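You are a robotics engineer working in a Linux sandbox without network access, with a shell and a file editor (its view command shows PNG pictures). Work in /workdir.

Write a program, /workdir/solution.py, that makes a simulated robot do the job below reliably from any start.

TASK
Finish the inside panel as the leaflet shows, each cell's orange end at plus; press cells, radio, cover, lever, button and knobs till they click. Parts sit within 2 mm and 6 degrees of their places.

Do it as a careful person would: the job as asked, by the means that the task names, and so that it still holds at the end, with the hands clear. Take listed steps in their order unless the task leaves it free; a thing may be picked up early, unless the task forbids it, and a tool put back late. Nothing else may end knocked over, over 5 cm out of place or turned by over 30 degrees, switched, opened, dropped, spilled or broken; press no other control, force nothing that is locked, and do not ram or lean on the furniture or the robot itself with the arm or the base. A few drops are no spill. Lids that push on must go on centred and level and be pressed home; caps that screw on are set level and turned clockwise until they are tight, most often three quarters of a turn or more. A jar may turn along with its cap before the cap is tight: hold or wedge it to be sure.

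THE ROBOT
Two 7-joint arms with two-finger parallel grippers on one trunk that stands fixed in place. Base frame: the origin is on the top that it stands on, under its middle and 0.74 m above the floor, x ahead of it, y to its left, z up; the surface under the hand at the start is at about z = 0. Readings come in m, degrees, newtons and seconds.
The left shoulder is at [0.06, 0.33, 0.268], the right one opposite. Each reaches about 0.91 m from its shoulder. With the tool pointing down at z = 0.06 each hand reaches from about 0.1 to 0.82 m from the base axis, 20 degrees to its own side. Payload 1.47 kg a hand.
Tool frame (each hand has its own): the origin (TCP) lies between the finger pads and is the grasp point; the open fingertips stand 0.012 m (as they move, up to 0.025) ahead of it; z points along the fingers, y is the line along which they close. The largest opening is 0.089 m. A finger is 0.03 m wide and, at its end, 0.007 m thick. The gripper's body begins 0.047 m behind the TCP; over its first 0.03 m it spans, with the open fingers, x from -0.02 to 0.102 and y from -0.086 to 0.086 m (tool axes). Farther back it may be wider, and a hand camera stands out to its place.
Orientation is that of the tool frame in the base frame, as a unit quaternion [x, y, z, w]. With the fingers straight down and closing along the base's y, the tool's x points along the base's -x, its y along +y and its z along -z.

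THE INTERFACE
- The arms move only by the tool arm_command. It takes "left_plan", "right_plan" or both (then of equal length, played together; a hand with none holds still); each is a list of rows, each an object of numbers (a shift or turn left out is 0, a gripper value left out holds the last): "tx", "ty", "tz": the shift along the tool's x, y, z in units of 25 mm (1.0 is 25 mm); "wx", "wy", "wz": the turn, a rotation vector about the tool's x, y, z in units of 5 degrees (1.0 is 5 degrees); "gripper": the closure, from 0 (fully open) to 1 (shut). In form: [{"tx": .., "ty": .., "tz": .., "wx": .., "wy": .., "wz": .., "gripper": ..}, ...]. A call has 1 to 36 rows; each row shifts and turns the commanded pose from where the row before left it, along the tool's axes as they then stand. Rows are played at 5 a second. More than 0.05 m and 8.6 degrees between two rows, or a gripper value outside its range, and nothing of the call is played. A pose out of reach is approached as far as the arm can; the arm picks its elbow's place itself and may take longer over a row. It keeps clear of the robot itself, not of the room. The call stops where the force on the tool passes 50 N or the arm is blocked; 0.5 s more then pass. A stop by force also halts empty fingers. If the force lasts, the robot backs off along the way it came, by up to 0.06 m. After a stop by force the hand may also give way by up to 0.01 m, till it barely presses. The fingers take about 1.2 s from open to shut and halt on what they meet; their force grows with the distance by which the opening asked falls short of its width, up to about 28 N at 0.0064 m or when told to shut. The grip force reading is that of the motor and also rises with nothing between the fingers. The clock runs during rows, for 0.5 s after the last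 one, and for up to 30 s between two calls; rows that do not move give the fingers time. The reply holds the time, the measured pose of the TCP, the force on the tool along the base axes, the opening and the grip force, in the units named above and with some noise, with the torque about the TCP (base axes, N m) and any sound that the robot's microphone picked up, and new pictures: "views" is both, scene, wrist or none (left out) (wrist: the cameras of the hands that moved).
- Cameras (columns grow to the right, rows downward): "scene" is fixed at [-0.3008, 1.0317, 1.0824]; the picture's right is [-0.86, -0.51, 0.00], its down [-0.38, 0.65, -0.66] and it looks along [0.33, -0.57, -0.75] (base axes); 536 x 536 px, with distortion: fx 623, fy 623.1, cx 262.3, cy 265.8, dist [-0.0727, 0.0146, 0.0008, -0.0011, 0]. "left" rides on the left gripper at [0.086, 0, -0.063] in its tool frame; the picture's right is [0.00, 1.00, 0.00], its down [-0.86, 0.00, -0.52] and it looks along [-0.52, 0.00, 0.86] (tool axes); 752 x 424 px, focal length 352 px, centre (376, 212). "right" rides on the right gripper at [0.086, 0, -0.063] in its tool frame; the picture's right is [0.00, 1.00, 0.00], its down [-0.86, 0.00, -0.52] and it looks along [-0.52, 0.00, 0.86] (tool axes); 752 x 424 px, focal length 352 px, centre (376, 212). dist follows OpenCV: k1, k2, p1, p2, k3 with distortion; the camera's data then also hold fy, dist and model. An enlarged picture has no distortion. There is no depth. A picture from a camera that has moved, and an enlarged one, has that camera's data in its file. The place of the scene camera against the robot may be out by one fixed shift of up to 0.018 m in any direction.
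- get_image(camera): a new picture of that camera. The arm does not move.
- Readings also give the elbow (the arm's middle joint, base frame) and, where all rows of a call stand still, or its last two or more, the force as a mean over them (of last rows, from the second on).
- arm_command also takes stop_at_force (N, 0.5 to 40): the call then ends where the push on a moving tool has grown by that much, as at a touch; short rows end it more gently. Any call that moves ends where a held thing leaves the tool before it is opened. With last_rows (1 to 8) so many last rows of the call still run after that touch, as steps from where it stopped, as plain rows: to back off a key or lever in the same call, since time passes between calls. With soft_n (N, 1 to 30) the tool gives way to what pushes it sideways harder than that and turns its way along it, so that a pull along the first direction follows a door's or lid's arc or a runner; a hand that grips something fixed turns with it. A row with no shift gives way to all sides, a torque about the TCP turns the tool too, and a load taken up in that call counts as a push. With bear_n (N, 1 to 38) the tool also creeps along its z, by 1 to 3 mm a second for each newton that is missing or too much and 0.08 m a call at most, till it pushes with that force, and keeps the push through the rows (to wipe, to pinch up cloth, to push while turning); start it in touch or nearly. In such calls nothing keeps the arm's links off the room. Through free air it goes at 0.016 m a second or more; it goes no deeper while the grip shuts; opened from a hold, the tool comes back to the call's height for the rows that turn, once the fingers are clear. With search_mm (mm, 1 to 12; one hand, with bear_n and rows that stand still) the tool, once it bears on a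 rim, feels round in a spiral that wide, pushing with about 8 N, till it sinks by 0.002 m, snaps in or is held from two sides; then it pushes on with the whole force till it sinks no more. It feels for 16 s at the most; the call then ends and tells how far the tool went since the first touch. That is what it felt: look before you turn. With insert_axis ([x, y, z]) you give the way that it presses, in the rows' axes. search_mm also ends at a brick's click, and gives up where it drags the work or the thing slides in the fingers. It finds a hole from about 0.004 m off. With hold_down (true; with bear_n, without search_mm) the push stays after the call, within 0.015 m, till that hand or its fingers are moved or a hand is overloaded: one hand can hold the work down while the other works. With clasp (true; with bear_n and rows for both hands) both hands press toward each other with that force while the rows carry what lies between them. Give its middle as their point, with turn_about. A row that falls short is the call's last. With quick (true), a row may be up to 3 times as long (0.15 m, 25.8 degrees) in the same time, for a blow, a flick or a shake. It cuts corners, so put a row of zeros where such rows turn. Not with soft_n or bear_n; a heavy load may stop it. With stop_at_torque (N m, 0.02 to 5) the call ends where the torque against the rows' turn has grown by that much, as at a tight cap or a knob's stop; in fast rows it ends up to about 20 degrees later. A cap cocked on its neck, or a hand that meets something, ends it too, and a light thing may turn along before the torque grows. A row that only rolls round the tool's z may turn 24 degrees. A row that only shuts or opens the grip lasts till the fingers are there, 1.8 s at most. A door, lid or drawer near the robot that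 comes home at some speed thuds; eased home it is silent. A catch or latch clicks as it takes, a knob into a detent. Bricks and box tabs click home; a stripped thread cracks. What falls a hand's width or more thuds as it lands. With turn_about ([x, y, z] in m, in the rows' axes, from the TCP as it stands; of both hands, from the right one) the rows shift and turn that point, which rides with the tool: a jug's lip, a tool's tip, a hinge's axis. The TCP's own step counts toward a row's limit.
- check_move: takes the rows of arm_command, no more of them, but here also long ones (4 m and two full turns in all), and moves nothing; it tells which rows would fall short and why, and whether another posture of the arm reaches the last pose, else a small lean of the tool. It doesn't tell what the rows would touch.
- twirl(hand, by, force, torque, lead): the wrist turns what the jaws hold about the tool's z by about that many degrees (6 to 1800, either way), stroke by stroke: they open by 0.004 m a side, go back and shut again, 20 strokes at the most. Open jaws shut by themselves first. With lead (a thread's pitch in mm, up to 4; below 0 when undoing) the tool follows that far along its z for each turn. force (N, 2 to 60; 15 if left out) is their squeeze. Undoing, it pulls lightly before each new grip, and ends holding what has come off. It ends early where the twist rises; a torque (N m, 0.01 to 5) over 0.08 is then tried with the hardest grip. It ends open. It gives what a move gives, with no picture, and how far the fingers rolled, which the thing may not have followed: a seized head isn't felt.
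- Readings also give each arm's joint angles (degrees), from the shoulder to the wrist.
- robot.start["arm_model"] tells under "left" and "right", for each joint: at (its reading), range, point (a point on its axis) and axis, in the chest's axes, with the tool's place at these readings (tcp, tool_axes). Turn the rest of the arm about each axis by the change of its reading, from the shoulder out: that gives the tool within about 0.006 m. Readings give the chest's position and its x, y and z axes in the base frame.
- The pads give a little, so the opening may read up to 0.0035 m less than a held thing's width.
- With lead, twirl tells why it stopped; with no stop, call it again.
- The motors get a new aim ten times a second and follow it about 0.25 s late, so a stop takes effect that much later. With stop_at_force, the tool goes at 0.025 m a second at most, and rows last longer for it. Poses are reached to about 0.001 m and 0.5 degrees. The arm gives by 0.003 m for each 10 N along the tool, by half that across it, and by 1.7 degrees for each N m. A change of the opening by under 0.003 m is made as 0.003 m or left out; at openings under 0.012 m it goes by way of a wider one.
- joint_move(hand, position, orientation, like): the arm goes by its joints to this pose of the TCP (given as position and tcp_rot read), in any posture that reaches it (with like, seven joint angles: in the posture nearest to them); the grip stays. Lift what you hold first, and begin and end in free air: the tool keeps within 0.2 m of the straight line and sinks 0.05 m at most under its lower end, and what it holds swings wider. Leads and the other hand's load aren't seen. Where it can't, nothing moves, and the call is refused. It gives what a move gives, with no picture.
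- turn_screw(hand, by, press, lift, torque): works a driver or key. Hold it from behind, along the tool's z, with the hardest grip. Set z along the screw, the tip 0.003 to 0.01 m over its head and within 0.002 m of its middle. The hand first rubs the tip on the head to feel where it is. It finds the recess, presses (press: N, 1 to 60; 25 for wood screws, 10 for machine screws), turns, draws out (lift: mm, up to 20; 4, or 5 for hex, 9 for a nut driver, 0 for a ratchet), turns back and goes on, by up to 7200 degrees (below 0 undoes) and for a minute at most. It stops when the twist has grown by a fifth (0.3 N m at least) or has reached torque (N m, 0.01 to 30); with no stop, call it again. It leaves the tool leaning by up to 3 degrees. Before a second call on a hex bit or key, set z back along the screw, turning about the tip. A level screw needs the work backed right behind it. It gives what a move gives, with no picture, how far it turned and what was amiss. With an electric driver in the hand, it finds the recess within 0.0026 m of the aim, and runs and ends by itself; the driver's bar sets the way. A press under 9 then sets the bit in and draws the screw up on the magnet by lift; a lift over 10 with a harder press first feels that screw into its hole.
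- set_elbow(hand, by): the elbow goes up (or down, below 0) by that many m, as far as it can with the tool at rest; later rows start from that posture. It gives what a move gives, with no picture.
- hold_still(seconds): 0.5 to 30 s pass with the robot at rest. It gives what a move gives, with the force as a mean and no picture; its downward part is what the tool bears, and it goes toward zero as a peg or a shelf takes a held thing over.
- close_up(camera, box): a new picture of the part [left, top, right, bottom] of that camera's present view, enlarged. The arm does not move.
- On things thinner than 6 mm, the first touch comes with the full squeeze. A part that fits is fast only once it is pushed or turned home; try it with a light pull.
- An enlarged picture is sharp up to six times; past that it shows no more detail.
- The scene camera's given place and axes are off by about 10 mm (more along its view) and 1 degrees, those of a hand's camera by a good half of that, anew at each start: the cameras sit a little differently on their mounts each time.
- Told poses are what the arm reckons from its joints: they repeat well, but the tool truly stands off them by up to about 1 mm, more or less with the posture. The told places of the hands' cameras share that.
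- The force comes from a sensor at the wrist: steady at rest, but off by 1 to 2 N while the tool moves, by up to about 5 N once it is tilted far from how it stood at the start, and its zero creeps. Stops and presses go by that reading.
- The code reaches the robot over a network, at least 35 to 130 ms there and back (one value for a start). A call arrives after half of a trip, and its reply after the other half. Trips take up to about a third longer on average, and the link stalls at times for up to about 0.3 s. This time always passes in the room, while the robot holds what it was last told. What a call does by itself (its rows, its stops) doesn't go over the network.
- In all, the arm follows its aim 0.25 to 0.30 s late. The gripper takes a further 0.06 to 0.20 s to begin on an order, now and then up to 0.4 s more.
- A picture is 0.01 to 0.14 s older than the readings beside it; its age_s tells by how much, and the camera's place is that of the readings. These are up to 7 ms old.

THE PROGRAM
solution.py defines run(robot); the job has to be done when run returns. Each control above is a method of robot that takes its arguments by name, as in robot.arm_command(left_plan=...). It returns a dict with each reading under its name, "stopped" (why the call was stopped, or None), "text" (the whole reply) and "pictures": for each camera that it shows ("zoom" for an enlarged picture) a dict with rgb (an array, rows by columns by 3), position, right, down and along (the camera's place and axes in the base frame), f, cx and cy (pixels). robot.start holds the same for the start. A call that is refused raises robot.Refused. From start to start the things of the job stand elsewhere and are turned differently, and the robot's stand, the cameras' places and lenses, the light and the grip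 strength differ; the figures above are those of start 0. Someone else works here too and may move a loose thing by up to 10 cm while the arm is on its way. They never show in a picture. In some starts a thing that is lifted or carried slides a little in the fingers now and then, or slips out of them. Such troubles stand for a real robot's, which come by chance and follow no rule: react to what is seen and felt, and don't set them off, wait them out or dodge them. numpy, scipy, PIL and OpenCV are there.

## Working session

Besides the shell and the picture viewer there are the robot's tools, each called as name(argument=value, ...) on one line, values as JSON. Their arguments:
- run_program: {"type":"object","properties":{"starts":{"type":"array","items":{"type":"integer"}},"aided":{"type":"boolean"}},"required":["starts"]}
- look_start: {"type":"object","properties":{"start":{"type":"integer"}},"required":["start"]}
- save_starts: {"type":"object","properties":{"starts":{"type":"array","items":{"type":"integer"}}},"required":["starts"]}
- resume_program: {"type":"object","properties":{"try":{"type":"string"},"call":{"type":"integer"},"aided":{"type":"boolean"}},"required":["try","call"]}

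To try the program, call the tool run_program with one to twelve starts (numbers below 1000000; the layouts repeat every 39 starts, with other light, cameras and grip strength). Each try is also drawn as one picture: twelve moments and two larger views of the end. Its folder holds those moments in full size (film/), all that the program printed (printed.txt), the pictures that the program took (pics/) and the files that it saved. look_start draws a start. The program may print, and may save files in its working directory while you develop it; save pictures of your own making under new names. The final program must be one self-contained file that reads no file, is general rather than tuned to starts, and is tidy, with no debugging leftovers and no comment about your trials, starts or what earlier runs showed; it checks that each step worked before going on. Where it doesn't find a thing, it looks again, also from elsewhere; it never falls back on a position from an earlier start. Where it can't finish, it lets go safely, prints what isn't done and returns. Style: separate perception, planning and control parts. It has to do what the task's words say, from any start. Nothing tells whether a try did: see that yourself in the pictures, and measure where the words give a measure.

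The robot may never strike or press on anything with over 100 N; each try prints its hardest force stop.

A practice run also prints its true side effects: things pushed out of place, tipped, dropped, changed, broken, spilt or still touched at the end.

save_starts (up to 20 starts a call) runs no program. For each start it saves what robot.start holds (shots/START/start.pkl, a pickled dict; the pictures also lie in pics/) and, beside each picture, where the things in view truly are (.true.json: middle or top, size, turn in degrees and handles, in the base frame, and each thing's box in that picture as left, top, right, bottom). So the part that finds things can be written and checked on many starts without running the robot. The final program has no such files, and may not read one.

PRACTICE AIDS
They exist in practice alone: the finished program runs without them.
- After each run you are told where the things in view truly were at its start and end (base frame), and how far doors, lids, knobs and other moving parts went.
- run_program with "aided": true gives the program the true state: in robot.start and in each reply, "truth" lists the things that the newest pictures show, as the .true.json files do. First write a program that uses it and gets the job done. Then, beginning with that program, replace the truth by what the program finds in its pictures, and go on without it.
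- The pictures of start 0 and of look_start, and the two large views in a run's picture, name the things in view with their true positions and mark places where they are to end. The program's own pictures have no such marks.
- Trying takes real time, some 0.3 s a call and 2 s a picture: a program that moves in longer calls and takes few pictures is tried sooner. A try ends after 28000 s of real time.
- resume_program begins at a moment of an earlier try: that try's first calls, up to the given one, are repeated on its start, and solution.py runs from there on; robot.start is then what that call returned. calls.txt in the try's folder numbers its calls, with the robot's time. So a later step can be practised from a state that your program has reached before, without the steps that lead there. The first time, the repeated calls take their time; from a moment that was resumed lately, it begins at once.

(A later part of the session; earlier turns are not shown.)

```bash
cd /workdir; cat src/d3_moves.py src/e1_rig.py src/e2_mover.py
```

```text
# ======================================================================================
# Planning: which hand takes a part, how, and whether it passes it to the other
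# ======================================================================================

APPROACH, LIFT, HOVER = 60.0, 55.0, 30.0
EXCHANGE_COST = 7.0


@dataclass(eq=False)
class Stand:
    """One hand at the part: where the part is, and the arm's posture before it goes straight there."""
    hand: str
    grip: Grip
    part: np.ndarray
    opened: float
    before: np.ndarray = None
    rest: np.ndarray = None     # the posture of the other arm meanwhile
    cost: float = 0.0
    short: float = 0.0          # how far above its seat the fingers have to let the part go

    @property
    def tool(self):
        return self.part @ self.grip.tool


class Planner:
    def __init__(self, world):
        self.world = world
        self.refused = []       # (hand, tool pose) that turned out not to work

    def rests(self, hand):
        """Postures in which an idle arm is out of the way, the usual one first."""
        swing = SIDE[hand] * self.world.arms[hand].sense
        return np.array([[swing * out, -8, 0, 108, 0, 64, 0] for out in (85, 35, 105)], float)

    def on_tool(self, hand, gap=None):
        load = self.world.loads[hand]
        balls = hand_balls(self.world.gaps[hand] if gap is None else gap)
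        return np.r_[balls, load_balls(load.kind, load.in_tool)] if load else balls

    def space(self, hand, others=None, gap=None):
        """The room of an arm while the other stands as it does, or in one of the given postures."""
        other = OTHER[hand]
        others = self.world.postures[other][None] if others is None else others
        return Space(self.world.arms[hand], self.on_tool(hand, gap), self.world.things,
                     self.world.arms[other].balls(others, self.on_tool(other)))

    def allowed(self, hand, tool):
        return not any(hand == whose and all(np.less(apart(tool, bad), (12, 10))) for whose, bad in self.refused)

    def reachable(self, hand, stands, way, aloft=False):
        """Those of the stands that the arm can take up along way(stand), its last pose coming first."""
        foot = self.world.arms[hand].foot
        stands = [stand for stand in stands if norm(stand.tool[:2, 3] - foot[:2]) < 900 and self.allowed(hand, stand.tool)]
        if not stands:
            return []
        rests = self.rests(OTHER[hand])
        space = self.space(hand, rests, max(stand.opened for stand in stands))
        found = zip(stands, *space.stands([way(stand) for stand in stands], aloft))
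        done = [replace(stand, hand=hand, before=path[-1], rest=rests[rest], cost=stand.cost + cost)
                for stand, path, cost, rest in found if cost < np.inf]
        return sorted(done, key=lambda stand: stand.cost)

    def take_options(self, thing, grips):
        """The grips whose fingertips have room at the part as it lies, as stands, the most promising first."""
        relief = Relief(self.world.besides(thing), finger_room=1)
        tools = thing.pose @ np.array([grip.tool for grip in grips])
        tilts = tilt_of(-tools[:, :3, 2])
        usable = (tilts < 65) & relief.may_admit(tools, np.array([grip.width for grip in grips]))
        stands = [Stand('', grips[k], thing.pose, 0.0, cost=grips[k].cost + tilts[k] / 20 + (tilts[k] / 45) ** 4)
                  for k in np.flatnonzero(usable)]
        return relief, sorted(stands, key=lambda stand: stand.cost)

    def takes(self, relief, options, hands, wanted=lambda stand: True, batch=16):
        """Yields lists of stands in which the hands can take the part, one stand for each way of turning the tool."""
        seen, found = set(), []
        for stand in options:
            key = (stand.grip.tool[:3, :3] * 5).round().astype(int).tobytes()
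            if key in seen:
                continue
            width = stand.grip.width
            by = next((by for by in (14, 9, 5) if relief.admits(stand.tool, width, wider(width, by), APPROACH)), 0)
            if by and wanted(stand):
                seen.add(key)
                found.append(replace(stand, opened=wider(width, by), cost=stand.cost + 6 / by))
            if len(found) == batch:
                yield [taken for hand in hands for taken in self.reachable(hand, found, self.way_to_take)]
                found = []
        yield [taken for hand in hands for taken in self.reachable(hand, found, self.way_to_take)]

    @staticmethod
    def way_to_take(stand):
        return [stand.tool, shift(z=LIFT) @ stand.tool, stand.tool @ shift(z=-APPROACH)]

    def put_options(self, kind, seat, grips):
        """For each grip the stands in which the fingertips have room when the part is about to go home."""
        relief = Relief(self.world.things, finger_room=0)
        held, widths = np.array([grip.tool for grip in grips]), np.array([grip.width for grip in grips])
        options = {}
        for part in seat @ kind.turns[::3 if kind is BUTTON else 1]:
            tools = shift(z=kind.loose[-1]) @ part @ held
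            tilts = tilt_of(-tools[:, :3, 2])
            for k in np.flatnonzero((tilts < 47) & relief.may_admit(tools, widths)):
                cost = grips[k].cost + tilts[k] / 7 + (tilts[k] / 33) ** 4
                options.setdefault(grips[k], []).append(Stand('', grips[k], part, wider(widths[k], 4), cost=cost))
        return relief, options

    @staticmethod
    def lowest(kind, relief, stand):
        """The stand with the lowest height at which the hand has room to let the part go, or None."""
        for short in kind.loose:
            if relief.admits(shift(z=short) @ stand.tool, stand.grip.width, stand.opened, 30):
                return replace(stand, short=short, cost=stand.cost + (short - kind.loose[0]) / 2)
        return None

    def puts(self, kind, relief, stands, hand):
        stands = [stand for stand in (self.lowest(kind, relief, stand) for stand in stands) if stand]
        return self.reachable(hand, stands, lambda stand: [shift(z=z) @ stand.tool for z in (stand.short, kind.lead + HOVER)])

    def best_puts(self, kind, relief, options, hand, count=10):
        """The best stands at the seat for one hand, with grips that differ."""
        stands = sorted(itertools.chain(*options.values()), key=lambda stand: stand.cost)
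        found = {}
        for k in range(0, min(len(stands), 480), 60):
            for stand in self.puts(kind, relief, stands[k:k + 60], hand):
                found.setdefault(stand.grip, stand)
            if len(found) >= count:
                break
        return sorted(found.values(), key=lambda stand: stand.cost)[:3 * count]

    def plan_take(self, thing, seat):
        """The stand in which to take a part so that it can reach its seat, or None."""
        kind, grips = thing.kind, grips_of(thing.kind)
        relief, options = self.take_options(thing, grips)
        at_seat, put_options = self.put_options(kind, seat, grips)
        best = None
        direct = sorted((stand for stand in options if stand.grip in put_options),
                        key=lambda stand: stand.cost + min(put.cost for put in put_options[stand.grip]))
        for takes in itertools.islice(self.takes(relief, direct, OTHER, lambda stand: any(
                self.lowest(kind, at_seat, put) for put in put_options[stand.grip])), 8):
            for hand in OTHER:
                mine = {take.grip: take for take in takes if take.hand == hand}
                for put in self.puts(kind, at_seat, [put for grip in mine for put in put_options[grip]], hand):
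                    cost = mine[put.grip].cost + put.cost
                    if not best or cost < best.cost:
                        best = replace(mine[put.grip], cost=cost)
            if best:
                break
        if best and best.cost < 2 * grips[0].cost + EXCHANGE_COST + 4:
            return best
        for hand in OTHER:
            for put in self.best_puts(kind, at_seat, put_options, OTHER[hand])[:12]:
                worth = [stand for stand in options if not best or stand.cost + put.cost + EXCHANGE_COST < best.cost]
                for takes in itertools.islice(self.takes(relief, worth[:1500], [hand],
                                                         lambda stand: side_by_side(stand.grip, put.grip)), 4):
                    cost = takes[0].cost + put.cost + EXCHANGE_COST if takes else np.inf
                    if cost < (best.cost if best else np.inf):
                        best = replace(takes[0], cost=cost)
                    if takes:
                        break
        return best or next((min(takes, key=lambda stand: stand.cost)
                             for takes in self.takes(relief, options, OTHER) if takes), None)

    def plan_put(self, hand, seat):
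        """The stand in which this hand brings its load to the seat, or None."""
        load = self.world.loads[hand]
        grip = Grip(inverse(load.in_tool), load.width)
        relief, options = self.put_options(load.kind, seat, [grip])
        return next(iter(self.puts(load.kind, relief, options.get(grip, []), hand)), None)

    def plan_exchange(self, hand, seat):
        """Two stands, the giver's and the taker's, that bring the load nearer to its seat; or None."""
        load, other = self.world.loads[hand], OTHER[hand]
        giving, grips = Grip(inverse(load.in_tool), load.width), grips_of(load.kind)
        relief, options = self.put_options(load.kind, seat, grips)
        beside = {grip: options[grip] for grip in list(options)[:600] if side_by_side(giving, grip)}
        meetings = (self.meeting(hand, giving, put.grip) for put in self.best_puts(load.kind, relief, beside, other)[:6])
        return next(filter(None, meetings), None)

    def meeting(self, hand, giving, taking):
        """Where in the air two hands can hold a part together."""
        other, random = OTHER[hand], np.random.default_rng(len(self.refused))
        parts = np.tile(np.eye(4), (6000, 1, 1))
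        parts[:, :3, :3] = Rotation.random(len(parts), random_state=random).as_matrix()
        parts[:, :3, 3] = random.uniform((200, -200, 130), (360, 200, 300), (len(parts), 3))
        ease = sum((parts @ grip.tool)[:, :3, 2] @ (0.3, -0.8 * SIDE[whose], -1)
                   for whose, grip in ((hand, giving), (other, taking)))
        parts = parts[np.argsort(-ease)[:150]]
        paths, costs = {}, parts[:, 2, 3] / 100
        for whose, grip in ((hand, giving), (other, taking)):
            space = self.space(whose, self.rests(OTHER[whose])[:1], wider(grip.width, 10))
            ways = [[part @ grip.tool, part @ grip.tool @ shift(z=-APPROACH)] for part in parts]
            paths[whose], cost, _ = space.stands(ways, hand_too=True)
            costs = costs + np.where([self.allowed(whose, way[0]) for way in ways], cost, np.inf)
        for k in np.argsort(costs)[:np.isfinite(costs).sum()]:
            balls = [self.world.arms[whose].balls(paths[whose][k][:1], hand_balls(FULL_GAP)) for whose in (hand, other)]
            if all(ball_gap(centres[:, links < 7], radii[links < 7], *rest[:2]) > 40
                   for (centres, radii, links), rest in (balls, balls[::-1])):
                return (Stand(hand, giving, parts[k], wider(giving.width, 8), paths[hand][k][0], self.rests(other)[0]),
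                        Stand(other, taking, parts[k], wider(taking.width, 8), paths[other][k][1]))
        return None

    def plan_set_down(self, hand):
        """The stand in which to lay the load on a free place of the mat that both hands reach well, or None."""
        load = self.world.loads[hand]
        kind, grip = load.kind, Grip(inverse(load.in_tool), load.width)
        relief, opened = Relief(self.world.things, finger_room=3), wider(load.width, 8)
        room = ndimage.distance_transform_edt(relief.heights[::5, ::5] == 0) * 5
        places = [place for place in lattice((100, -450, 0), (520, 450, 0), 30)
                  if cv2.pointPolygonTest(self.world.table.astype(np.float32), tuple(place[:2]), True) > 90]

        def unease(place):
            crowding = max(0, kind.shape.radius + 60 - room[tuple(relief.cell(place) // 5)])
            return crowding * 10 + sum(abs(norm(place - arm.foot) - 420) for arm in self.world.arms.values())

        stands = []
        for place, rest, spin in itertools.product(sorted(places, key=unease)[:12:4], resting_poses(kind), kind.turns):
            tilt = tilt_of(-(rest @ spin @ grip.tool)[:3, 2])
            cost = unease(place) / 100 + tilt / 15 + tilt_of(rest[:3, 2]) / 90
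            stands += [Stand('', grip, shift(*place) @ turn(Z, yaw) @ rest @ spin, opened, cost=cost)
                       for yaw in range(0, 360, 45) if tilt < 65]
        for short in (0, 3, 8, 15):
            fitting = (replace(stand, short=short) for stand in sorted(stands, key=lambda stand: stand.cost)
                       if relief.admits(shift(z=short) @ stand.tool, load.width, opened))
            if found := self.reachable(hand, list(itertools.islice(fitting, 120)), lambda stand: [
                    stand.tool, stand.tool @ shift(z=-APPROACH), shift(z=LIFT) @ stand.tool]):
                return found[0]
        return None

    def handiest(self, stands, way, aloft=False):
        """The stand that either hand takes up most easily from where it is, or None."""
        found = [stand for hand in OTHER if not self.world.loads[hand] for stand in self.reachable(hand, stands, way, aloft)]
        return min(found, default=None, key=lambda stand: stand.cost + norm(
            (stand.before - self.world.postures[stand.hand]) * JOINT_WEIGHTS) / 80)

    def plan_press(self, thing):
        """The stand in which the shut fingertips rest on the top of a part that is home, or None."""
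        relief = Relief(self.world.besides(thing), finger_room=0)
        under = carry(thing.pose, lattice((-4, -4, 0), (4, 4, 0), 1))[:, :2]
        top = max(solid.roof(thing.pose, under).max() for solid in thing.shape.solids)
        over = pose(np.r_[thing.pose[:2, 3], top], self.world.housing.pose[:3, :3])
        stands = [Stand('', Grip(turn(Z, yaw) @ DOWN @ shift(z=-tip_reach(0)), 0), over, 0.0, cost=bool(yaw % 180) * 1.5)
                  for yaw in range(0, 360, 90)]
        stands = [stand for stand in stands if relief.admits(shift(z=1) @ stand.tool, 0, 0)] or stands
        return self.handiest(stands, lambda stand: [stand.tool, shift(z=thing.kind.loose[-1] + HOVER) @ stand.tool])

    def in_sight(self, patch, eye):
        """Whether nothing known stands between a camera and the patch."""
        points = np.r_[patch.corners[patch.corners[:, 2] > 0], [patch.middle]]
        return not any(thing.shape.hides(carry(inverse(thing.pose), points), carry(inverse(thing.pose), eye), -8).any()
                       for thing in self.world.things if thing.shape in (MAST, ARM_FOOT, EASEL)
                       and thing.shape.distance(carry(inverse(thing.pose), points)).min() > 8)

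    def plan_look(self, patch):
        """A stand with a slanting view of the patch, from another side than before; or None."""
        stands = []
        for heading, lean, distance in itertools.product(range(0, 360, 30), (5, -10, 20), (260, 360)):
            tool = shift(*patch.middle) @ turn(Z, heading) @ DOWN @ turn(Y, lean) @ shift(*-carry(CAMERA, distance * Z))
            eye = carry(tool, CAMERA[:3, 3])
            side = unit((eye - patch.middle)[:2])
            cost = sum(10 * max(0, side @ look) for look in patch.looks) - 14 * abs(side @ patch.toward)
            if self.in_sight(patch, eye):
                stands.append(Stand('', Grip(tool, FULL_GAP), np.eye(4), FULL_GAP,
                                    cost=cost + abs(lean - 5) / 10 + distance / 70))
        return self.handiest(stands, lambda stand: [stand.tool], aloft=True)

    def plan_overview(self, hand, bearing):
        """The stand from which a hand's camera looks down on a sector of the table, or None."""
        over = shift(*self.world.arms[hand].foot) @ turn(Z, bearing * SIDE[hand]) @ shift(420, 0, 440)
        tool = over @ turn(Y, 13) @ turn(Z, -90) @ turn(X, 180) @ inverse(CAMERA)
        stand = Stand(hand, Grip(tool, FULL_GAP), np.eye(4), FULL_GAP)
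        return next(iter(self.reachable(hand, [stand], lambda stand: [tool], aloft=True)), None)
# ======================================================================================
# Control: the robot's commands
# ======================================================================================

class Setback(Exception):
    """A step did not go as planned; it may be tried again."""


class Blocked(Setback):
    """An arm cannot go the way that was planned."""


class GiveUp(Exception):
    """The job cannot be finished."""


class Rig:
    """The robot in millimetres and poses. It keeps the world's record of the arms up to date."""

    def __init__(self, robot, world):
        self.robot, self.world = robot, world
        self.mounts = {hand: CAMERA for hand in OTHER}
        self.readings, self.clicks = {}, 0
        self.note(robot.start)

    def note(self, reply):
        self.readings.update(reply)
        self.clicks += any(sound in str(reply.get('heard')) for sound in ('snap', 'click'))
        for hand in OTHER:
            self.world.postures[hand] = np.array(self.readings[f'{hand}_joint angles'], float)
            self.world.gaps[hand] = float(np.clip(self.readings[f'{hand}_finger_gap'] * 1000, 0, FULL_GAP))

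    def call(self, control, **arguments):
        try:
            reply = getattr(self.robot, control)(**arguments)
        except self.robot.Refused as refusal:
            raise Blocked(f'the robot refused {control}: {refusal}') from None
        self.note(reply)
        for hand, load in self.world.loads.items():
            if load and abs(self.world.gaps[hand] - load.width) > min(2.5, load.width / 2):
                self.note_slip(hand, load)
        return reply

    def note_slip(self, hand, load):
        """The gap has changed round a load: once the fingers have shut, it tells whether they still hold it."""
        self.note(self.robot.hold_still(seconds=2))
        load.width, load.sound = self.world.gaps[hand], False
        if load.width > 1.2:
            raise Setback(f'the {load.kind.name} has turned in the fingers')
        self.world.loads[hand] = None
        self.world.lose(load.kind, self.tool(hand) @ load.in_tool)
        raise Setback(f'the {load.kind.name} slipped out of the fingers')

    def tool(self, hand):
        rotation = Rotation.from_quat(self.readings[f'{hand}_tcp_rot']).as_matrix()
        return pose(np.array(self.readings[f'{hand}_position']) * 1000, rotation)

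    def force(self, hand):
        return np.array(self.readings[f'{hand}_contact_force'], float)

    @staticmethod
    def rows(start, target, step):
        """Rows that lead straight from one pose to another, each of at most step mm."""
        way = untwist(inverse(start) @ target)
        count = int(max(norm(way[:3]) / step, norm(way[3:]) / min(step, 8))) + 1
        poses = [start @ twist(way * k / count) for k in range(count + 1)]
        return [dict(zip(('tx', 'ty', 'tz', 'wx', 'wy', 'wz'), (untwist(inverse(a) @ b) / np.repeat((25, 5), 3)).tolist()))
                for a, b in zip(poses, poses[1:])]

    def play(self, hand, rows, **options):
        for k in range(0, len(rows), 36):
            reply = self.call('arm_command', **{f'{hand}_plan': rows[k:k + 36]}, **options)
            if reply['stopped']:
                break
        return reply

    def slide(self, hand, target, step=20.0, pause=0, **options):
        return self.play(hand, self.rows(self.tool(hand), target, step) + [{}] * pause, **options)

    def set_gap(self, hand, gap, pause=0):
        return self.play(hand, [{'gripper': float(np.clip(1 - gap / FULL_GAP, 0, 1))}] + [{}] * pause)

    def swing(self, hand, posture, halvings=4):
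        """Goes straight in the joints; a way that the robot refuses as a whole is gone in halves."""
        tool = self.world.arms[hand].tool(posture)
        try:
            return self.call('joint_move', hand=hand, position=(tool[:3, 3] / 1000).tolist(), like=posture.tolist(),
                             orientation=Rotation.from_matrix(tool[:3, :3]).as_quat().tolist())
        except Blocked:
            if not halvings:
                raise
        reply = self.swing(hand, (self.world.postures[hand] + posture) / 2, halvings - 1)
        return reply if reply['stopped'] else self.swing(hand, posture, halvings - 1)

    def look(self, hand, points=None, margin=4.0):
        """A picture from the hand's camera, enlarged to show the given points with a margin round them."""
        if points is None:
            picture = self.call('get_image', camera=hand)['pictures'][hand]
        else:
            local = carry(inverse(self.tool(hand) @ self.mounts[hand]), points)
            depth = np.maximum(local[:, 2:], 20)
            pixels = np.concatenate([(local[:, :2] + side * margin) / depth for side in (1, -1)]) * FOCAL + PICTURE / 2
            low, high = np.clip([pixels.min(axis=0), pixels.max(axis=0)], 0, PICTURE)
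            half = PICTURE / 2 * np.clip(((high - low) / PICTURE).max(), 1 / 6, 1)
            middle = np.clip((low + high) / 2, half, PICTURE - half)
            box = np.r_[middle - half, middle + half].round().astype(int).tolist()
            picture = self.call('close_up', camera=hand, box=box)['pictures']['zoom']
        return View(picture, self.tool(hand)[:3, 3], self.mounts[hand])
# ======================================================================================
# Control: the arms' ways
# ======================================================================================

class Mover:
    """Brings the arms to their stands and away again."""

    def __init__(self, rig, planner):
        self.rig, self.planner, self.world = rig, planner, rig.world

    def go(self, hand, posture, slack=2.0):
        if np.abs(self.world.postures[hand] - posture).max() < slack:
            return
        way = self.planner.space(hand).route(self.world.postures[hand], posture)
        if way is None:
            raise Blocked(f'no free way for the {hand} arm')
        for posture in way:
            if self.rig.swing(hand, posture)['stopped']:
                raise Blocked(f'the {hand} arm was stopped on its way')

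    def clear(self, hand, posture):
        """Sends an arm to a resting posture, after the other one if that is in its way."""
        with contextlib.suppress(Blocked):
            if self.planner.space(hand).clearance(posture[None]).min() > 15:
                return self.go(hand, posture, slack=8)
        self.go(OTHER[hand], self.planner.rests(OTHER[hand])[0], slack=8)
        return self.go(hand, posture, slack=8)

    def take_up(self, stand):
        if stand is None:
            raise Blocked('no posture found for the next move')
        if not self.world.loads[stand.hand] and abs(self.world.gaps[stand.hand] - stand.opened) > 1.5:
            self.rig.set_gap(stand.hand, stand.opened)
        try:
            if stand.rest is not None:
                self.clear(OTHER[stand.hand], stand.rest)
            self.go(stand.hand, stand.before)
        except Blocked:
            self.planner.refused.append((stand.hand, stand.tool))
            raise

    def reach(self, stand, target, step=12.0, tolerance=4.0, **options):
        """A straight move that has to arrive; where it doesn't, the stand is not planned again."""
        self.rig.slide(stand.hand, target, step, pause=0 if options else 1, **options)
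        if not np.less(apart(self.rig.tool(stand.hand), target), (tolerance, 2.5)).all():
            self.planner.refused.append((stand.hand, stand.tool))
            raise Blocked(f'the {stand.hand} hand did not arrive')

    def withdraw(self, hand, back=30.0, up=25.0):
        """Back along the fingers, then up."""
        start = self.rig.tool(hand)
        behind = start @ shift(z=-back)
        self.rig.play(hand, self.rig.rows(start, behind, 12) + self.rig.rows(behind, shift(z=up) @ behind, 25))

    def park(self):
        for hand in OTHER:
            self.clear(hand, self.planner.rests(hand)[0])
```

```bash
cd /workdir; cat src/e3_scout.py src/e4_fitter.py src/f_job.py
```

```text
# ======================================================================================
# Control: looking
# ======================================================================================

class Scout:
    """Takes the pictures that keep the world's record of the table true."""
    BEARINGS = (95, 40, -15, -70)

    def __init__(self, mover):
        self.mover, self.rig, self.planner, self.world = mover, mover.rig, mover.planner, mover.world
        self.mount_support = {hand: 0.0 for hand in OTHER}
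        self.surveys = 0

    def look(self, hand, points=None, margin=4.0, ignoring=()):
        """A view that knows what stands in it."""
        view = self.rig.look(hand, points, margin)
        view.blockers = [(finger_shape(round(self.world.gaps[whose])), view.tool if whose == hand else self.rig.tool(whose))
                         for whose in OTHER]
        view.blockers += [(thing.shape, thing.pose) for thing in self.world.besides(*ignoring) if thing.kind]
        return view

    def look_at_table(self, hand, thing, margin):
        """A close view of something that lies about; the board under it is set right on the way."""
        world, view = self.world, self.look(hand, thing.corners, margin, ignoring=[thing])
        boards = [board for board in world.furniture if board.shape in BOARDS]
        for board in boards:
            if board.shape.distance(carry(inverse(board.pose), thing.middle)) < 30:
                fit = fit_shape([(view, board.shape)], board.pose, (2, 2, 0, 0, 0, 0.5), shift(*thing.middle), 4)
                board.pose = fit.pose if fit.support > 0.35 else board.pose
        grounds = [other.shape for other in world.home(*STEPS) if other.kind is not CELL]
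        view.foreign = foreign(view, world.furniture)
        view.taken = view.cover([item for item in view.blockers if item[0] not in grounds], 1).astype(np.float32)
        view.blockers += [(board.shape, board.pose) for board in boards] + [(POCKET_WALLS, world.housing.pose @ SUNKEN)]
        return view

    def calibrate(self, hand, open_view):
        views, gaps = [open_view], [self.world.gaps[hand]]
        for gap in (62, 35, 12):
            self.rig.set_gap(hand, gap, pause=1)
            views.append(self.rig.look(hand))
            gaps.append(self.world.gaps[hand])
        mount, support = find_mount(views, gaps)
        if support > self.mount_support[hand]:
            self.rig.mounts[hand], self.mount_support[hand] = mount, support

    def overviews(self):
        """Views of the whole table, from other places at each survey."""
        views, aside = [], (0, 14, -14)[self.surveys % 3]
        for hand in OTHER:
            mine = []
            for bearing in self.BEARINGS[::-SIDE[hand]]:
                try:
                    self.mover.take_up(self.planner.plan_overview(hand, min(bearing + aside, 100)))
                except Blocked:
                    continue
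                mine.append(self.look(hand))
                if self.mount_support[hand] < 0.52:
                    self.calibrate(hand, mine[-1])
            for view in mine:
                view.pose = view.tool @ self.rig.mounts[hand]
            views += mine
        return views

    def survey(self, keen=False):
        """Forgets where all loose things are and charts the table anew."""
        world = self.world
        unseen = [] if world.with_shape(EASEL) else [Thing(AHEAD, np.eye(4))]
        boards = [thing for thing in world.things if thing.shape in BOARDS]
        world.things = world.besides(*world.loose(*STEPS), *world.patches) + unseen
        try:
            views = self.overviews()
        finally:
            world.things = world.besides(*unseen)
        self.surveys += 1
        world.table, found = find_furniture(views, world.besides(*boards))
        world.things = world.besides(*(world.with_shape(thing.shape) for thing in found)) + found
        if world.with_shape(PARTS_BOARD) and not world.home(SPINDLE):
            world.things.append(Thing(SPINDLE.shape, world.with_shape(PARTS_BOARD).pose @ shift(*HOLDER), SPINDLE))
        world.things += Chart(views, world.things).patches(world.table, keen)

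    def watcher(self, patch):
        """The hand whose camera has a good view of a patch from where it is, if any."""
        for hand in OTHER:
            camera = self.rig.tool(hand) @ self.rig.mounts[hand]
            local = carry(inverse(camera), patch.corners)
            in_frame = (np.abs(local[:, :2] / local[:, 2:] + (0, 0.2)) < (0.8, 0.35)).all()
            slant = tilt_of(unit(camera[:3, 3] - patch.middle))
            if in_frame and 150 < local[:, 2].mean() < 380 and 12 < slant < 42 and self.planner.in_sight(patch, camera[:3, 3]):
                return hand
        return None

    def face(self, patch):
        """Brings a camera to a new side of the patch; the hand is returned."""
        hand = None if patch.looks else self.watcher(patch)
        patch.looks.append(np.zeros(2))
        if not hand:
            stand = self.planner.plan_look(patch)
            self.mover.take_up(stand)
            hand = stand.hand
        patch.looks[-1] = unit((carry(self.rig.tool(hand), CAMERA[:3, 3]) - patch.middle)[:2])
        return hand

    def look_round(self, hand, patch):
        """Charts the table round a place where a part is missed; whatever is new there may be that part."""
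        world = self.world
        chart = Chart([self.look(hand)], world.besides(*world.patches))
        for new in chart.patches(world.table):
            away = norm((new.middle - patch.middle)[:2])
            known = any(norm((new.middle - old.middle)[:2]) < 20 for old in world.patches if old is not patch)
            if STRAY_REACH / 2 < away < 220 and not known:
                new.suspect, new.stray = patch.suspect, True
                world.things.append(new)
        if chart.bare[chart.inside(patch.middle[:2] + circle(STRAY_REACH))].mean() > 0.9:
            world.things.remove(patch)

    def identify(self, patch, wanted):
        """The part at a patch, or None. One view will do for a part that rests where the survey saw it."""
        kinds, again = sorted(filter(self.world.free_seats, STEPS), key=patch.misfit), len(patch.views) > 1
        kinds = [kind for kind in kinds if patch.misfit(kind) < patch.misfit(kinds[0]) + (4 if again else 1.3)]
        found = None if patch.stray else recognise(patch.views[-1], patch, kinds, self.world)
        patch.suspect = found.kind if found else patch.suspect
        if not found or found.leaning:
            kind = patch.suspect or (wanted if wanted in kinds[:4] else None)
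            found = search(patch.views, patch, kind, self.world) if kind and again else None
        if found and found.kind.badge:
            patch.toward = found.pose[:2, :3] @ found.kind.badge.facing
        return found and right_way_round(patch.views if found.leaning else patch.views[-1:], found)

    def enter(self, found, patch):
        """Puts a part on record in place of the patches that it explains."""
        thing = Thing(found.kind.shape, found.pose, found.kind, leaning=found.leaning)
        outline = cv2.convexHull(thing.corners[:, :2].astype(np.float32))
        explained = [other for other in self.world.patches if other.stray and other.suspect is thing.kind
                     or cv2.pointPolygonTest(outline, tuple(other.middle[:2]), True) > -8]
        self.world.things = self.world.besides(patch, *explained) + [thing]
        for view in patch.views:
            view.blockers.append((thing.shape, thing.pose))
            view.taken[view.cover(view.blockers[-1:], 2)] = 1

    def inspect(self, patch, wanted=None):
        """Looks at a patch from close by; it may turn out to be one part, several or, after three looks, none."""
        if len(patch.looks) >= 3:
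            self.world.things.remove(patch)
            return
        hand = self.face(patch)
        if patch.stray and not patch.views:
            self.look_round(hand, patch)
        if patch not in self.world.things:
            return
        margin = STRAY_REACH + 10 if patch.stray or (patch.views and not patch.suspect) else 14
        patch.views = patch.views[-1:] + [self.look_at_table(hand, patch, margin)]
        unexplained = 1.0
        while unexplained > 0.4 and (found := self.identify(patch, wanted)):
            self.enter(found, patch)
            unexplained -= 1 if patch.stray else 1.3 * Patch.of(found.kind, found.pose).size.prod() / patch.size.prod()
            patch.suspect = wanted = None

    def suspect_housing(self, kind):
        """What has fallen on the housing or its fixture doesn't show on a chart: each stretch has to be searched."""
        for y in (-125, -60, 0, 60, 125):
            self.world.lose(kind, self.world.housing.pose @ shift(y=y))

    def find(self, kind):
        """A loose part of the kind, with what lies round it known too."""
        world = self.world
        for remedy in (self.survey, lambda: self.suspect_housing(kind), lambda: self.survey(keen=True), None):
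            while (likely := [patch for patch in world.patches if patch.misfit(kind) < (5 if remedy else 99)]) and (
                    not world.loose(kind) or any(patch.stray and patch.suspect is kind for patch in likely)):
                with contextlib.suppress(Blocked):
                    self.inspect(min(likely, key=lambda patch: patch.misfit(kind) + len(patch.looks) / 2), kind)
            if world.loose(kind):
                break
            if not remedy:
                raise GiveUp(f'the {kind.name} is nowhere to be seen')
            remedy()
        thing = max(world.loose(kind), key=lambda thing: round(thing.middle[2] / 10))
        while near := [patch for patch in world.patches if len(patch.looks) < 2
                       and norm(patch.middle - thing.middle) < patch.shape.radius + thing.shape.radius + 45]:
            self.inspect(near[0])
        return thing
# ======================================================================================
# Control: taking, passing, inserting and pressing
# ======================================================================================

class Fitter:
    """The work of the hands on one part."""

    def __init__(self, scout):
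        self.scout, self.mover, self.rig = scout, scout.mover, scout.rig
        self.planner, self.world = scout.planner, scout.world

    def held(self, hand):
        """The pose of the part in this hand."""
        return self.rig.tool(hand) @ self.world.loads[hand].in_tool

    def look_at_load(self, hand):
        load = self.world.loads[hand]
        view = self.scout.look(hand, carry(self.held(hand), load.kind.shape.corners), 8)
        load.in_tool = find_in_hand(view, view.tool, load)

    def close_on(self, stand):
        """Shuts the fingers and tells whether they hold the faces that they were meant to."""
        self.rig.set_gap(stand.hand, 0, pause=1)
        return abs(self.world.gaps[stand.hand] - stand.grip.width + 0.3) < 1.3

    def feel_for_cradle(self, stand):
        """A cell lies deep between two ribs: the half shut fingertips touch down on them."""
        hand = stand.hand
        self.rig.set_gap(hand, stand.grip.width + 3.5)
        self.rig.slide(hand, shift(z=-1.2) @ stand.tool, step=0.7, stop_at_force=3.5)
        self.rig.slide(hand, shift(z=0.4) @ self.rig.tool(hand))

    def take(self, thing, stand):
        """Lifts a loose part."""
        self.mover.take_up(stand)
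        hand, kind = stand.hand, thing.kind
        seen = confirm(self.scout.look_at_table(hand, thing, 12), thing)
        if seen is not None and norm(carry(seen, kind.shape.corners) - thing.corners).max() > 3.5:
            thing.pose = seen
            raise Setback(f'the {kind.name} lies a little otherwise than it seemed')
        self.world.things.remove(thing)
        if seen is None:
            self.world.lose(kind, thing.pose)
            raise Setback(f'the {kind.name} is not where it was')
        try:
            stand = replace(stand, part=seen)
            target = shift(z=2.0 if kind is CELL else 0.0) @ stand.tool
            self.mover.reach(stand, target @ shift(z=-APPROACH * 0.6))
            self.mover.reach(stand, target, step=4, tolerance=2.2, stop_at_force=6)
            if kind is CELL:
                self.feel_for_cradle(stand)
            if not self.close_on(stand):
                self.planner.refused.append((hand, stand.tool))
                raise Setback(f'the fingers missed the {kind.name}')
        except Setback:
            self.rig.set_gap(hand, stand.opened)
            self.mover.withdraw(hand, APPROACH)
            self.world.lose(kind, seen)
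            raise
        self.world.loads[hand] = Load(kind, inverse(self.rig.tool(hand)) @ seen, self.world.gaps[hand])
        self.rig.slide(hand, shift(z=LIFT) @ self.rig.tool(hand), step=10, pause=1)
        self.look_at_load(hand)

    def exchange(self, giver, taker):
        """Passes a part from one hand to the other."""
        load = self.world.loads[giver.hand]
        self.mover.take_up(giver)
        self.mover.take_up(taker)
        view = self.scout.look(taker.hand, carry(self.held(giver.hand), load.kind.shape.corners), 10)
        tool = self.rig.tool(giver.hand)
        taker = replace(taker, part=tool @ find_in_hand(view, tool, load, slack=2.5))
        try:
            self.mover.reach(taker, taker.tool @ shift(z=-APPROACH * 0.6))
            self.mover.reach(taker, taker.tool, step=4, tolerance=2.2, stop_at_force=4)
            if not self.close_on(taker):
                raise Setback(f'the {taker.hand} hand missed the {load.kind.name}')
        except Setback:
            self.planner.refused.append((taker.hand, taker.tool))
            self.rig.set_gap(taker.hand, taker.opened)
            self.mover.withdraw(taker.hand, APPROACH, up=0)
            raise
        self.world.loads[giver.hand] = None
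        self.world.loads[taker.hand] = Load(load.kind, inverse(self.rig.tool(taker.hand)) @ taker.part,
                                            self.world.gaps[taker.hand])
        try:
            self.rig.set_gap(giver.hand, giver.opened, pause=1)
        finally:
            self.mover.withdraw(giver.hand, APPROACH, up=0)
        self.look_at_load(taker.hand)

    def let_go(self, stand):
        self.world.loads[stand.hand] = None
        self.rig.set_gap(stand.hand, stand.opened, pause=1)
        self.mover.withdraw(stand.hand)

    def set_down(self, hand):
        """Lays the load on the mat, to be taken anew."""
        stand, kind = self.planner.plan_set_down(hand), self.world.loads[hand].kind
        self.mover.take_up(stand)
        self.rig.slide(hand, shift(z=stand.short - 1) @ stand.tool, step=2, stop_at_force=3)
        self.world.things.append(Patch.of(kind, self.held(hand)))
        self.let_go(stand)

    def aim(self, stand):
        """Looks at the part and at its socket from just above; the stand comes back with the exact seat."""
        hand, load, world = stand.hand, self.world.loads[stand.hand], self.world
        kind, seat = load.kind, inverse(world.housing.pose) @ stand.part
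        self.mover.reach(stand, shift(z=kind.lead + 16) @ stand.tool)
        around = np.r_[carry(self.held(hand), kind.shape.corners), carry(stand.part, kind.shape.corners),
                       carry(world.housing.pose, block((-35, 35), (seat[1, 3],), (0,)))]
        views = [self.scout.look(hand), self.scout.look(hand, around, 6)]
        before, load.in_tool = load.in_tool, find_in_hand(views[1], views[1].tool, load)
        if not np.less(apart(before, load.in_tool), (2.5, 5)).all():
            raise Setback(f'the {kind.name} has moved in the fingers')
        for view in views:
            view.blockers += [(kind.shape, view.tool @ load.in_tool), (POCKET_WALLS, world.housing.pose @ SUNKEN)]
        housing, part = find_socket(views, world.housing.pose, seat, next(iter(world.home(kind.base)), None))
        world.place_housing(housing)
        return replace(stand, part=part, grip=Grip(inverse(load.in_tool), load.width))

    def lower(self, stand):
        """Brings the part into its socket as far as the fingers may; returns its height over the seat."""
        hand, kind = stand.hand, self.world.loads[stand.hand].kind
        clicks = self.rig.clicks

        def height():
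            return (self.held(hand) - stand.part)[2, 3]

        def push(force, beyond, step):
            self.rig.slide(hand, shift(z=stand.short - beyond) @ stand.tool, step, stop_at_force=force)

        for tolerance in (4, 2):
            self.mover.reach(stand, shift(z=kind.lead + 3) @ stand.tool, 8, tolerance)
        push(6, 0 if stand.short else 3, 1.5)
        if height() > max(kind.lead - 2.5, stand.short + 1):
            down = (self.rig.tool(hand)[:3, :3].T @ -Z).tolist()
            self.rig.play(hand, [{}] * 4, bear_n=6, search_mm=3.5, insert_axis=down)
            if height() > kind.lead - 2.5:
                raise Setback(f'the {kind.name} did not find its socket')
            stand = replace(stand, part=shift(*(self.held(hand) - stand.part)[:2, 3]) @ stand.part)
        wants_click = kind.clicks and not stand.short and self.rig.clicks == clicks
        if height() > stand.short + 1 or wants_click:
            push(18, 1 if stand.short else 7, 1.5)
        if height() > max(stand.short + 2, 0.6 * kind.lead):
            raise Setback(f'the {kind.name} jammed in its socket')
        return height()

    def insert(self, stand):
        """Puts the load into its seat and sees to it that it is home."""
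        hand, kind = stand.hand, self.world.loads[stand.hand].kind
        self.mover.take_up(stand)
        clicks = self.rig.clicks
        try:
            stand = self.aim(stand)
            height = self.lower(stand)
        except Setback:
            self.rig.slide(hand, shift(z=kind.lead + HOVER) @ stand.tool, step=6)
            raise
        thing = Thing(kind.shape, stand.part, kind, seat=inverse(self.world.housing.pose) @ stand.part)
        self.world.things.append(thing)
        self.let_go(stand)
        if height > 1.2 or (kind.clicks and self.rig.clicks == clicks):
            self.press(thing, clicks)

    def adopt(self, thing, seat):
        """Presses home a part that has fallen squarely into a seat."""
        thing.seat, thing.pose = seat, self.world.housing.pose @ seat
        self.press(thing, self.rig.clicks)

    def press(self, thing, clicks):
        """Presses a part home with the shut fingertips, ever harder until it clicks."""
        kind, stand = thing.kind, self.planner.plan_press(thing)
        self.mover.take_up(stand)
        self.mover.reach(stand, shift(z=kind.loose[-1] + 8) @ stand.tool)
        for force, step in ((14, 2), (28, 2), (40, 2), (40, 4)) if kind.clicks else ((8, 2), (22, 2)):
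            self.rig.slide(stand.hand, shift(z=-3 - 0.4 * force) @ stand.tool, step, stop_at_force=force)
            height = (self.rig.tool(stand.hand) - stand.tool)[2, 3]
            if (self.rig.clicks > clicks or not kind.clicks) and height < 1.5:
                break
        self.mover.withdraw(stand.hand)
        if abs(height) > 2.2:
            self.world.things.remove(thing)
            self.world.lose(kind, thing.pose)
            raise Setback(f'the {kind.name} is not home')
        if kind.clicks and self.rig.clicks == clicks:
            print(f'The {kind.name} is down on its seat, but no click was heard.')
# ======================================================================================
# The job
# ======================================================================================

class Job:
    MOVES = 30                  # the most that are spent on one part

    def __init__(self, robot):
        self.world = World(robot.start)
        self.rig, self.planner = Rig(robot, self.world), Planner(self.world)
        self.mover = Mover(self.rig, self.planner)
        self.scout = Scout(self.mover)
        self.fitter = Fitter(self.scout)
        self.adopted = False    # whether the part in work was last pressed where it had fallen
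        self.fresh_starts = 4

    def holder(self):
        return next((hand for hand, load in self.world.loads.items() if load), None)

    def get_bearings(self):
        for hand in OTHER:
            tool = self.rig.tool(hand)
            self.rig.slide(hand, shift(z=max(0, 330 - tool[2, 3])) @ tool, step=40)
        for _ in range(3):
            self.scout.survey()
            if self.world.housing and self.world.with_shape(EASEL):
                return
        if not self.world.housing:
            raise GiveUp('the housing is nowhere to be seen')

    def fetch(self, kind, place):
        thing = self.scout.find(kind)
        seat = None if self.adopted else seat_under(kind, thing.pose, self.world)
        self.adopted = seat is not None
        if self.adopted:
            self.fitter.adopt(thing, seat)
        elif stand := self.planner.plan_take(thing, place):
            self.fitter.take(thing, stand)
        elif self.fresh_starts:
            self.fresh_starts, self.planner.refused = self.fresh_starts - 1, []
            self.scout.survey()
        else:
            raise GiveUp(f'no way was found to take the {kind.name}')

    def advance(self, kind):
        """The next move that brings a part nearer to its seat."""
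        hand, place = self.holder(), self.world.housing.pose @ self.world.free_seats(kind)[0]
        if not hand:
            self.fetch(kind, place)
        elif not self.world.loads[hand].sound:
            self.fitter.set_down(hand)
        elif stand := self.planner.plan_put(hand, place):
            self.fitter.insert(stand)
        elif stands := self.planner.plan_exchange(hand, place):
            self.fitter.exchange(*stands)
        else:
            self.fitter.set_down(hand)

    def install(self, kind):
        """Fills one more seat of the kind."""
        before, self.planner.refused, self.adopted = len(self.world.home(kind)), [], False
        for _ in range(self.MOVES):
            try:
                self.advance(kind)
            except Setback as setback:
                print(f'Trying again: {setback}.')
            if len(self.world.home(kind)) > before:
                return
        raise GiveUp(f'the {kind.name} could not be fitted')

    def finish(self):
        """Leaves the hands empty and clear."""
        for step in (lambda: self.holder() and self.fitter.set_down(self.holder()), self.mover.park) * 2:
            with contextlib.suppress(Setback):
                step()


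def run(robot):
    job = Job(robot)
    try:
        job.get_bearings()
        for kind in STEPS:
            while job.world.free_seats(kind):
                job.install(kind)
        print('All parts are fitted.')
    except (GiveUp, Setback) as reason:
        missing = [kind.name for kind in STEPS if job.world.free_seats(kind)]
        print(f'Stopped, as {reason}. Not fitted: {", ".join(missing)}.')
    finally:
        job.finish()
```

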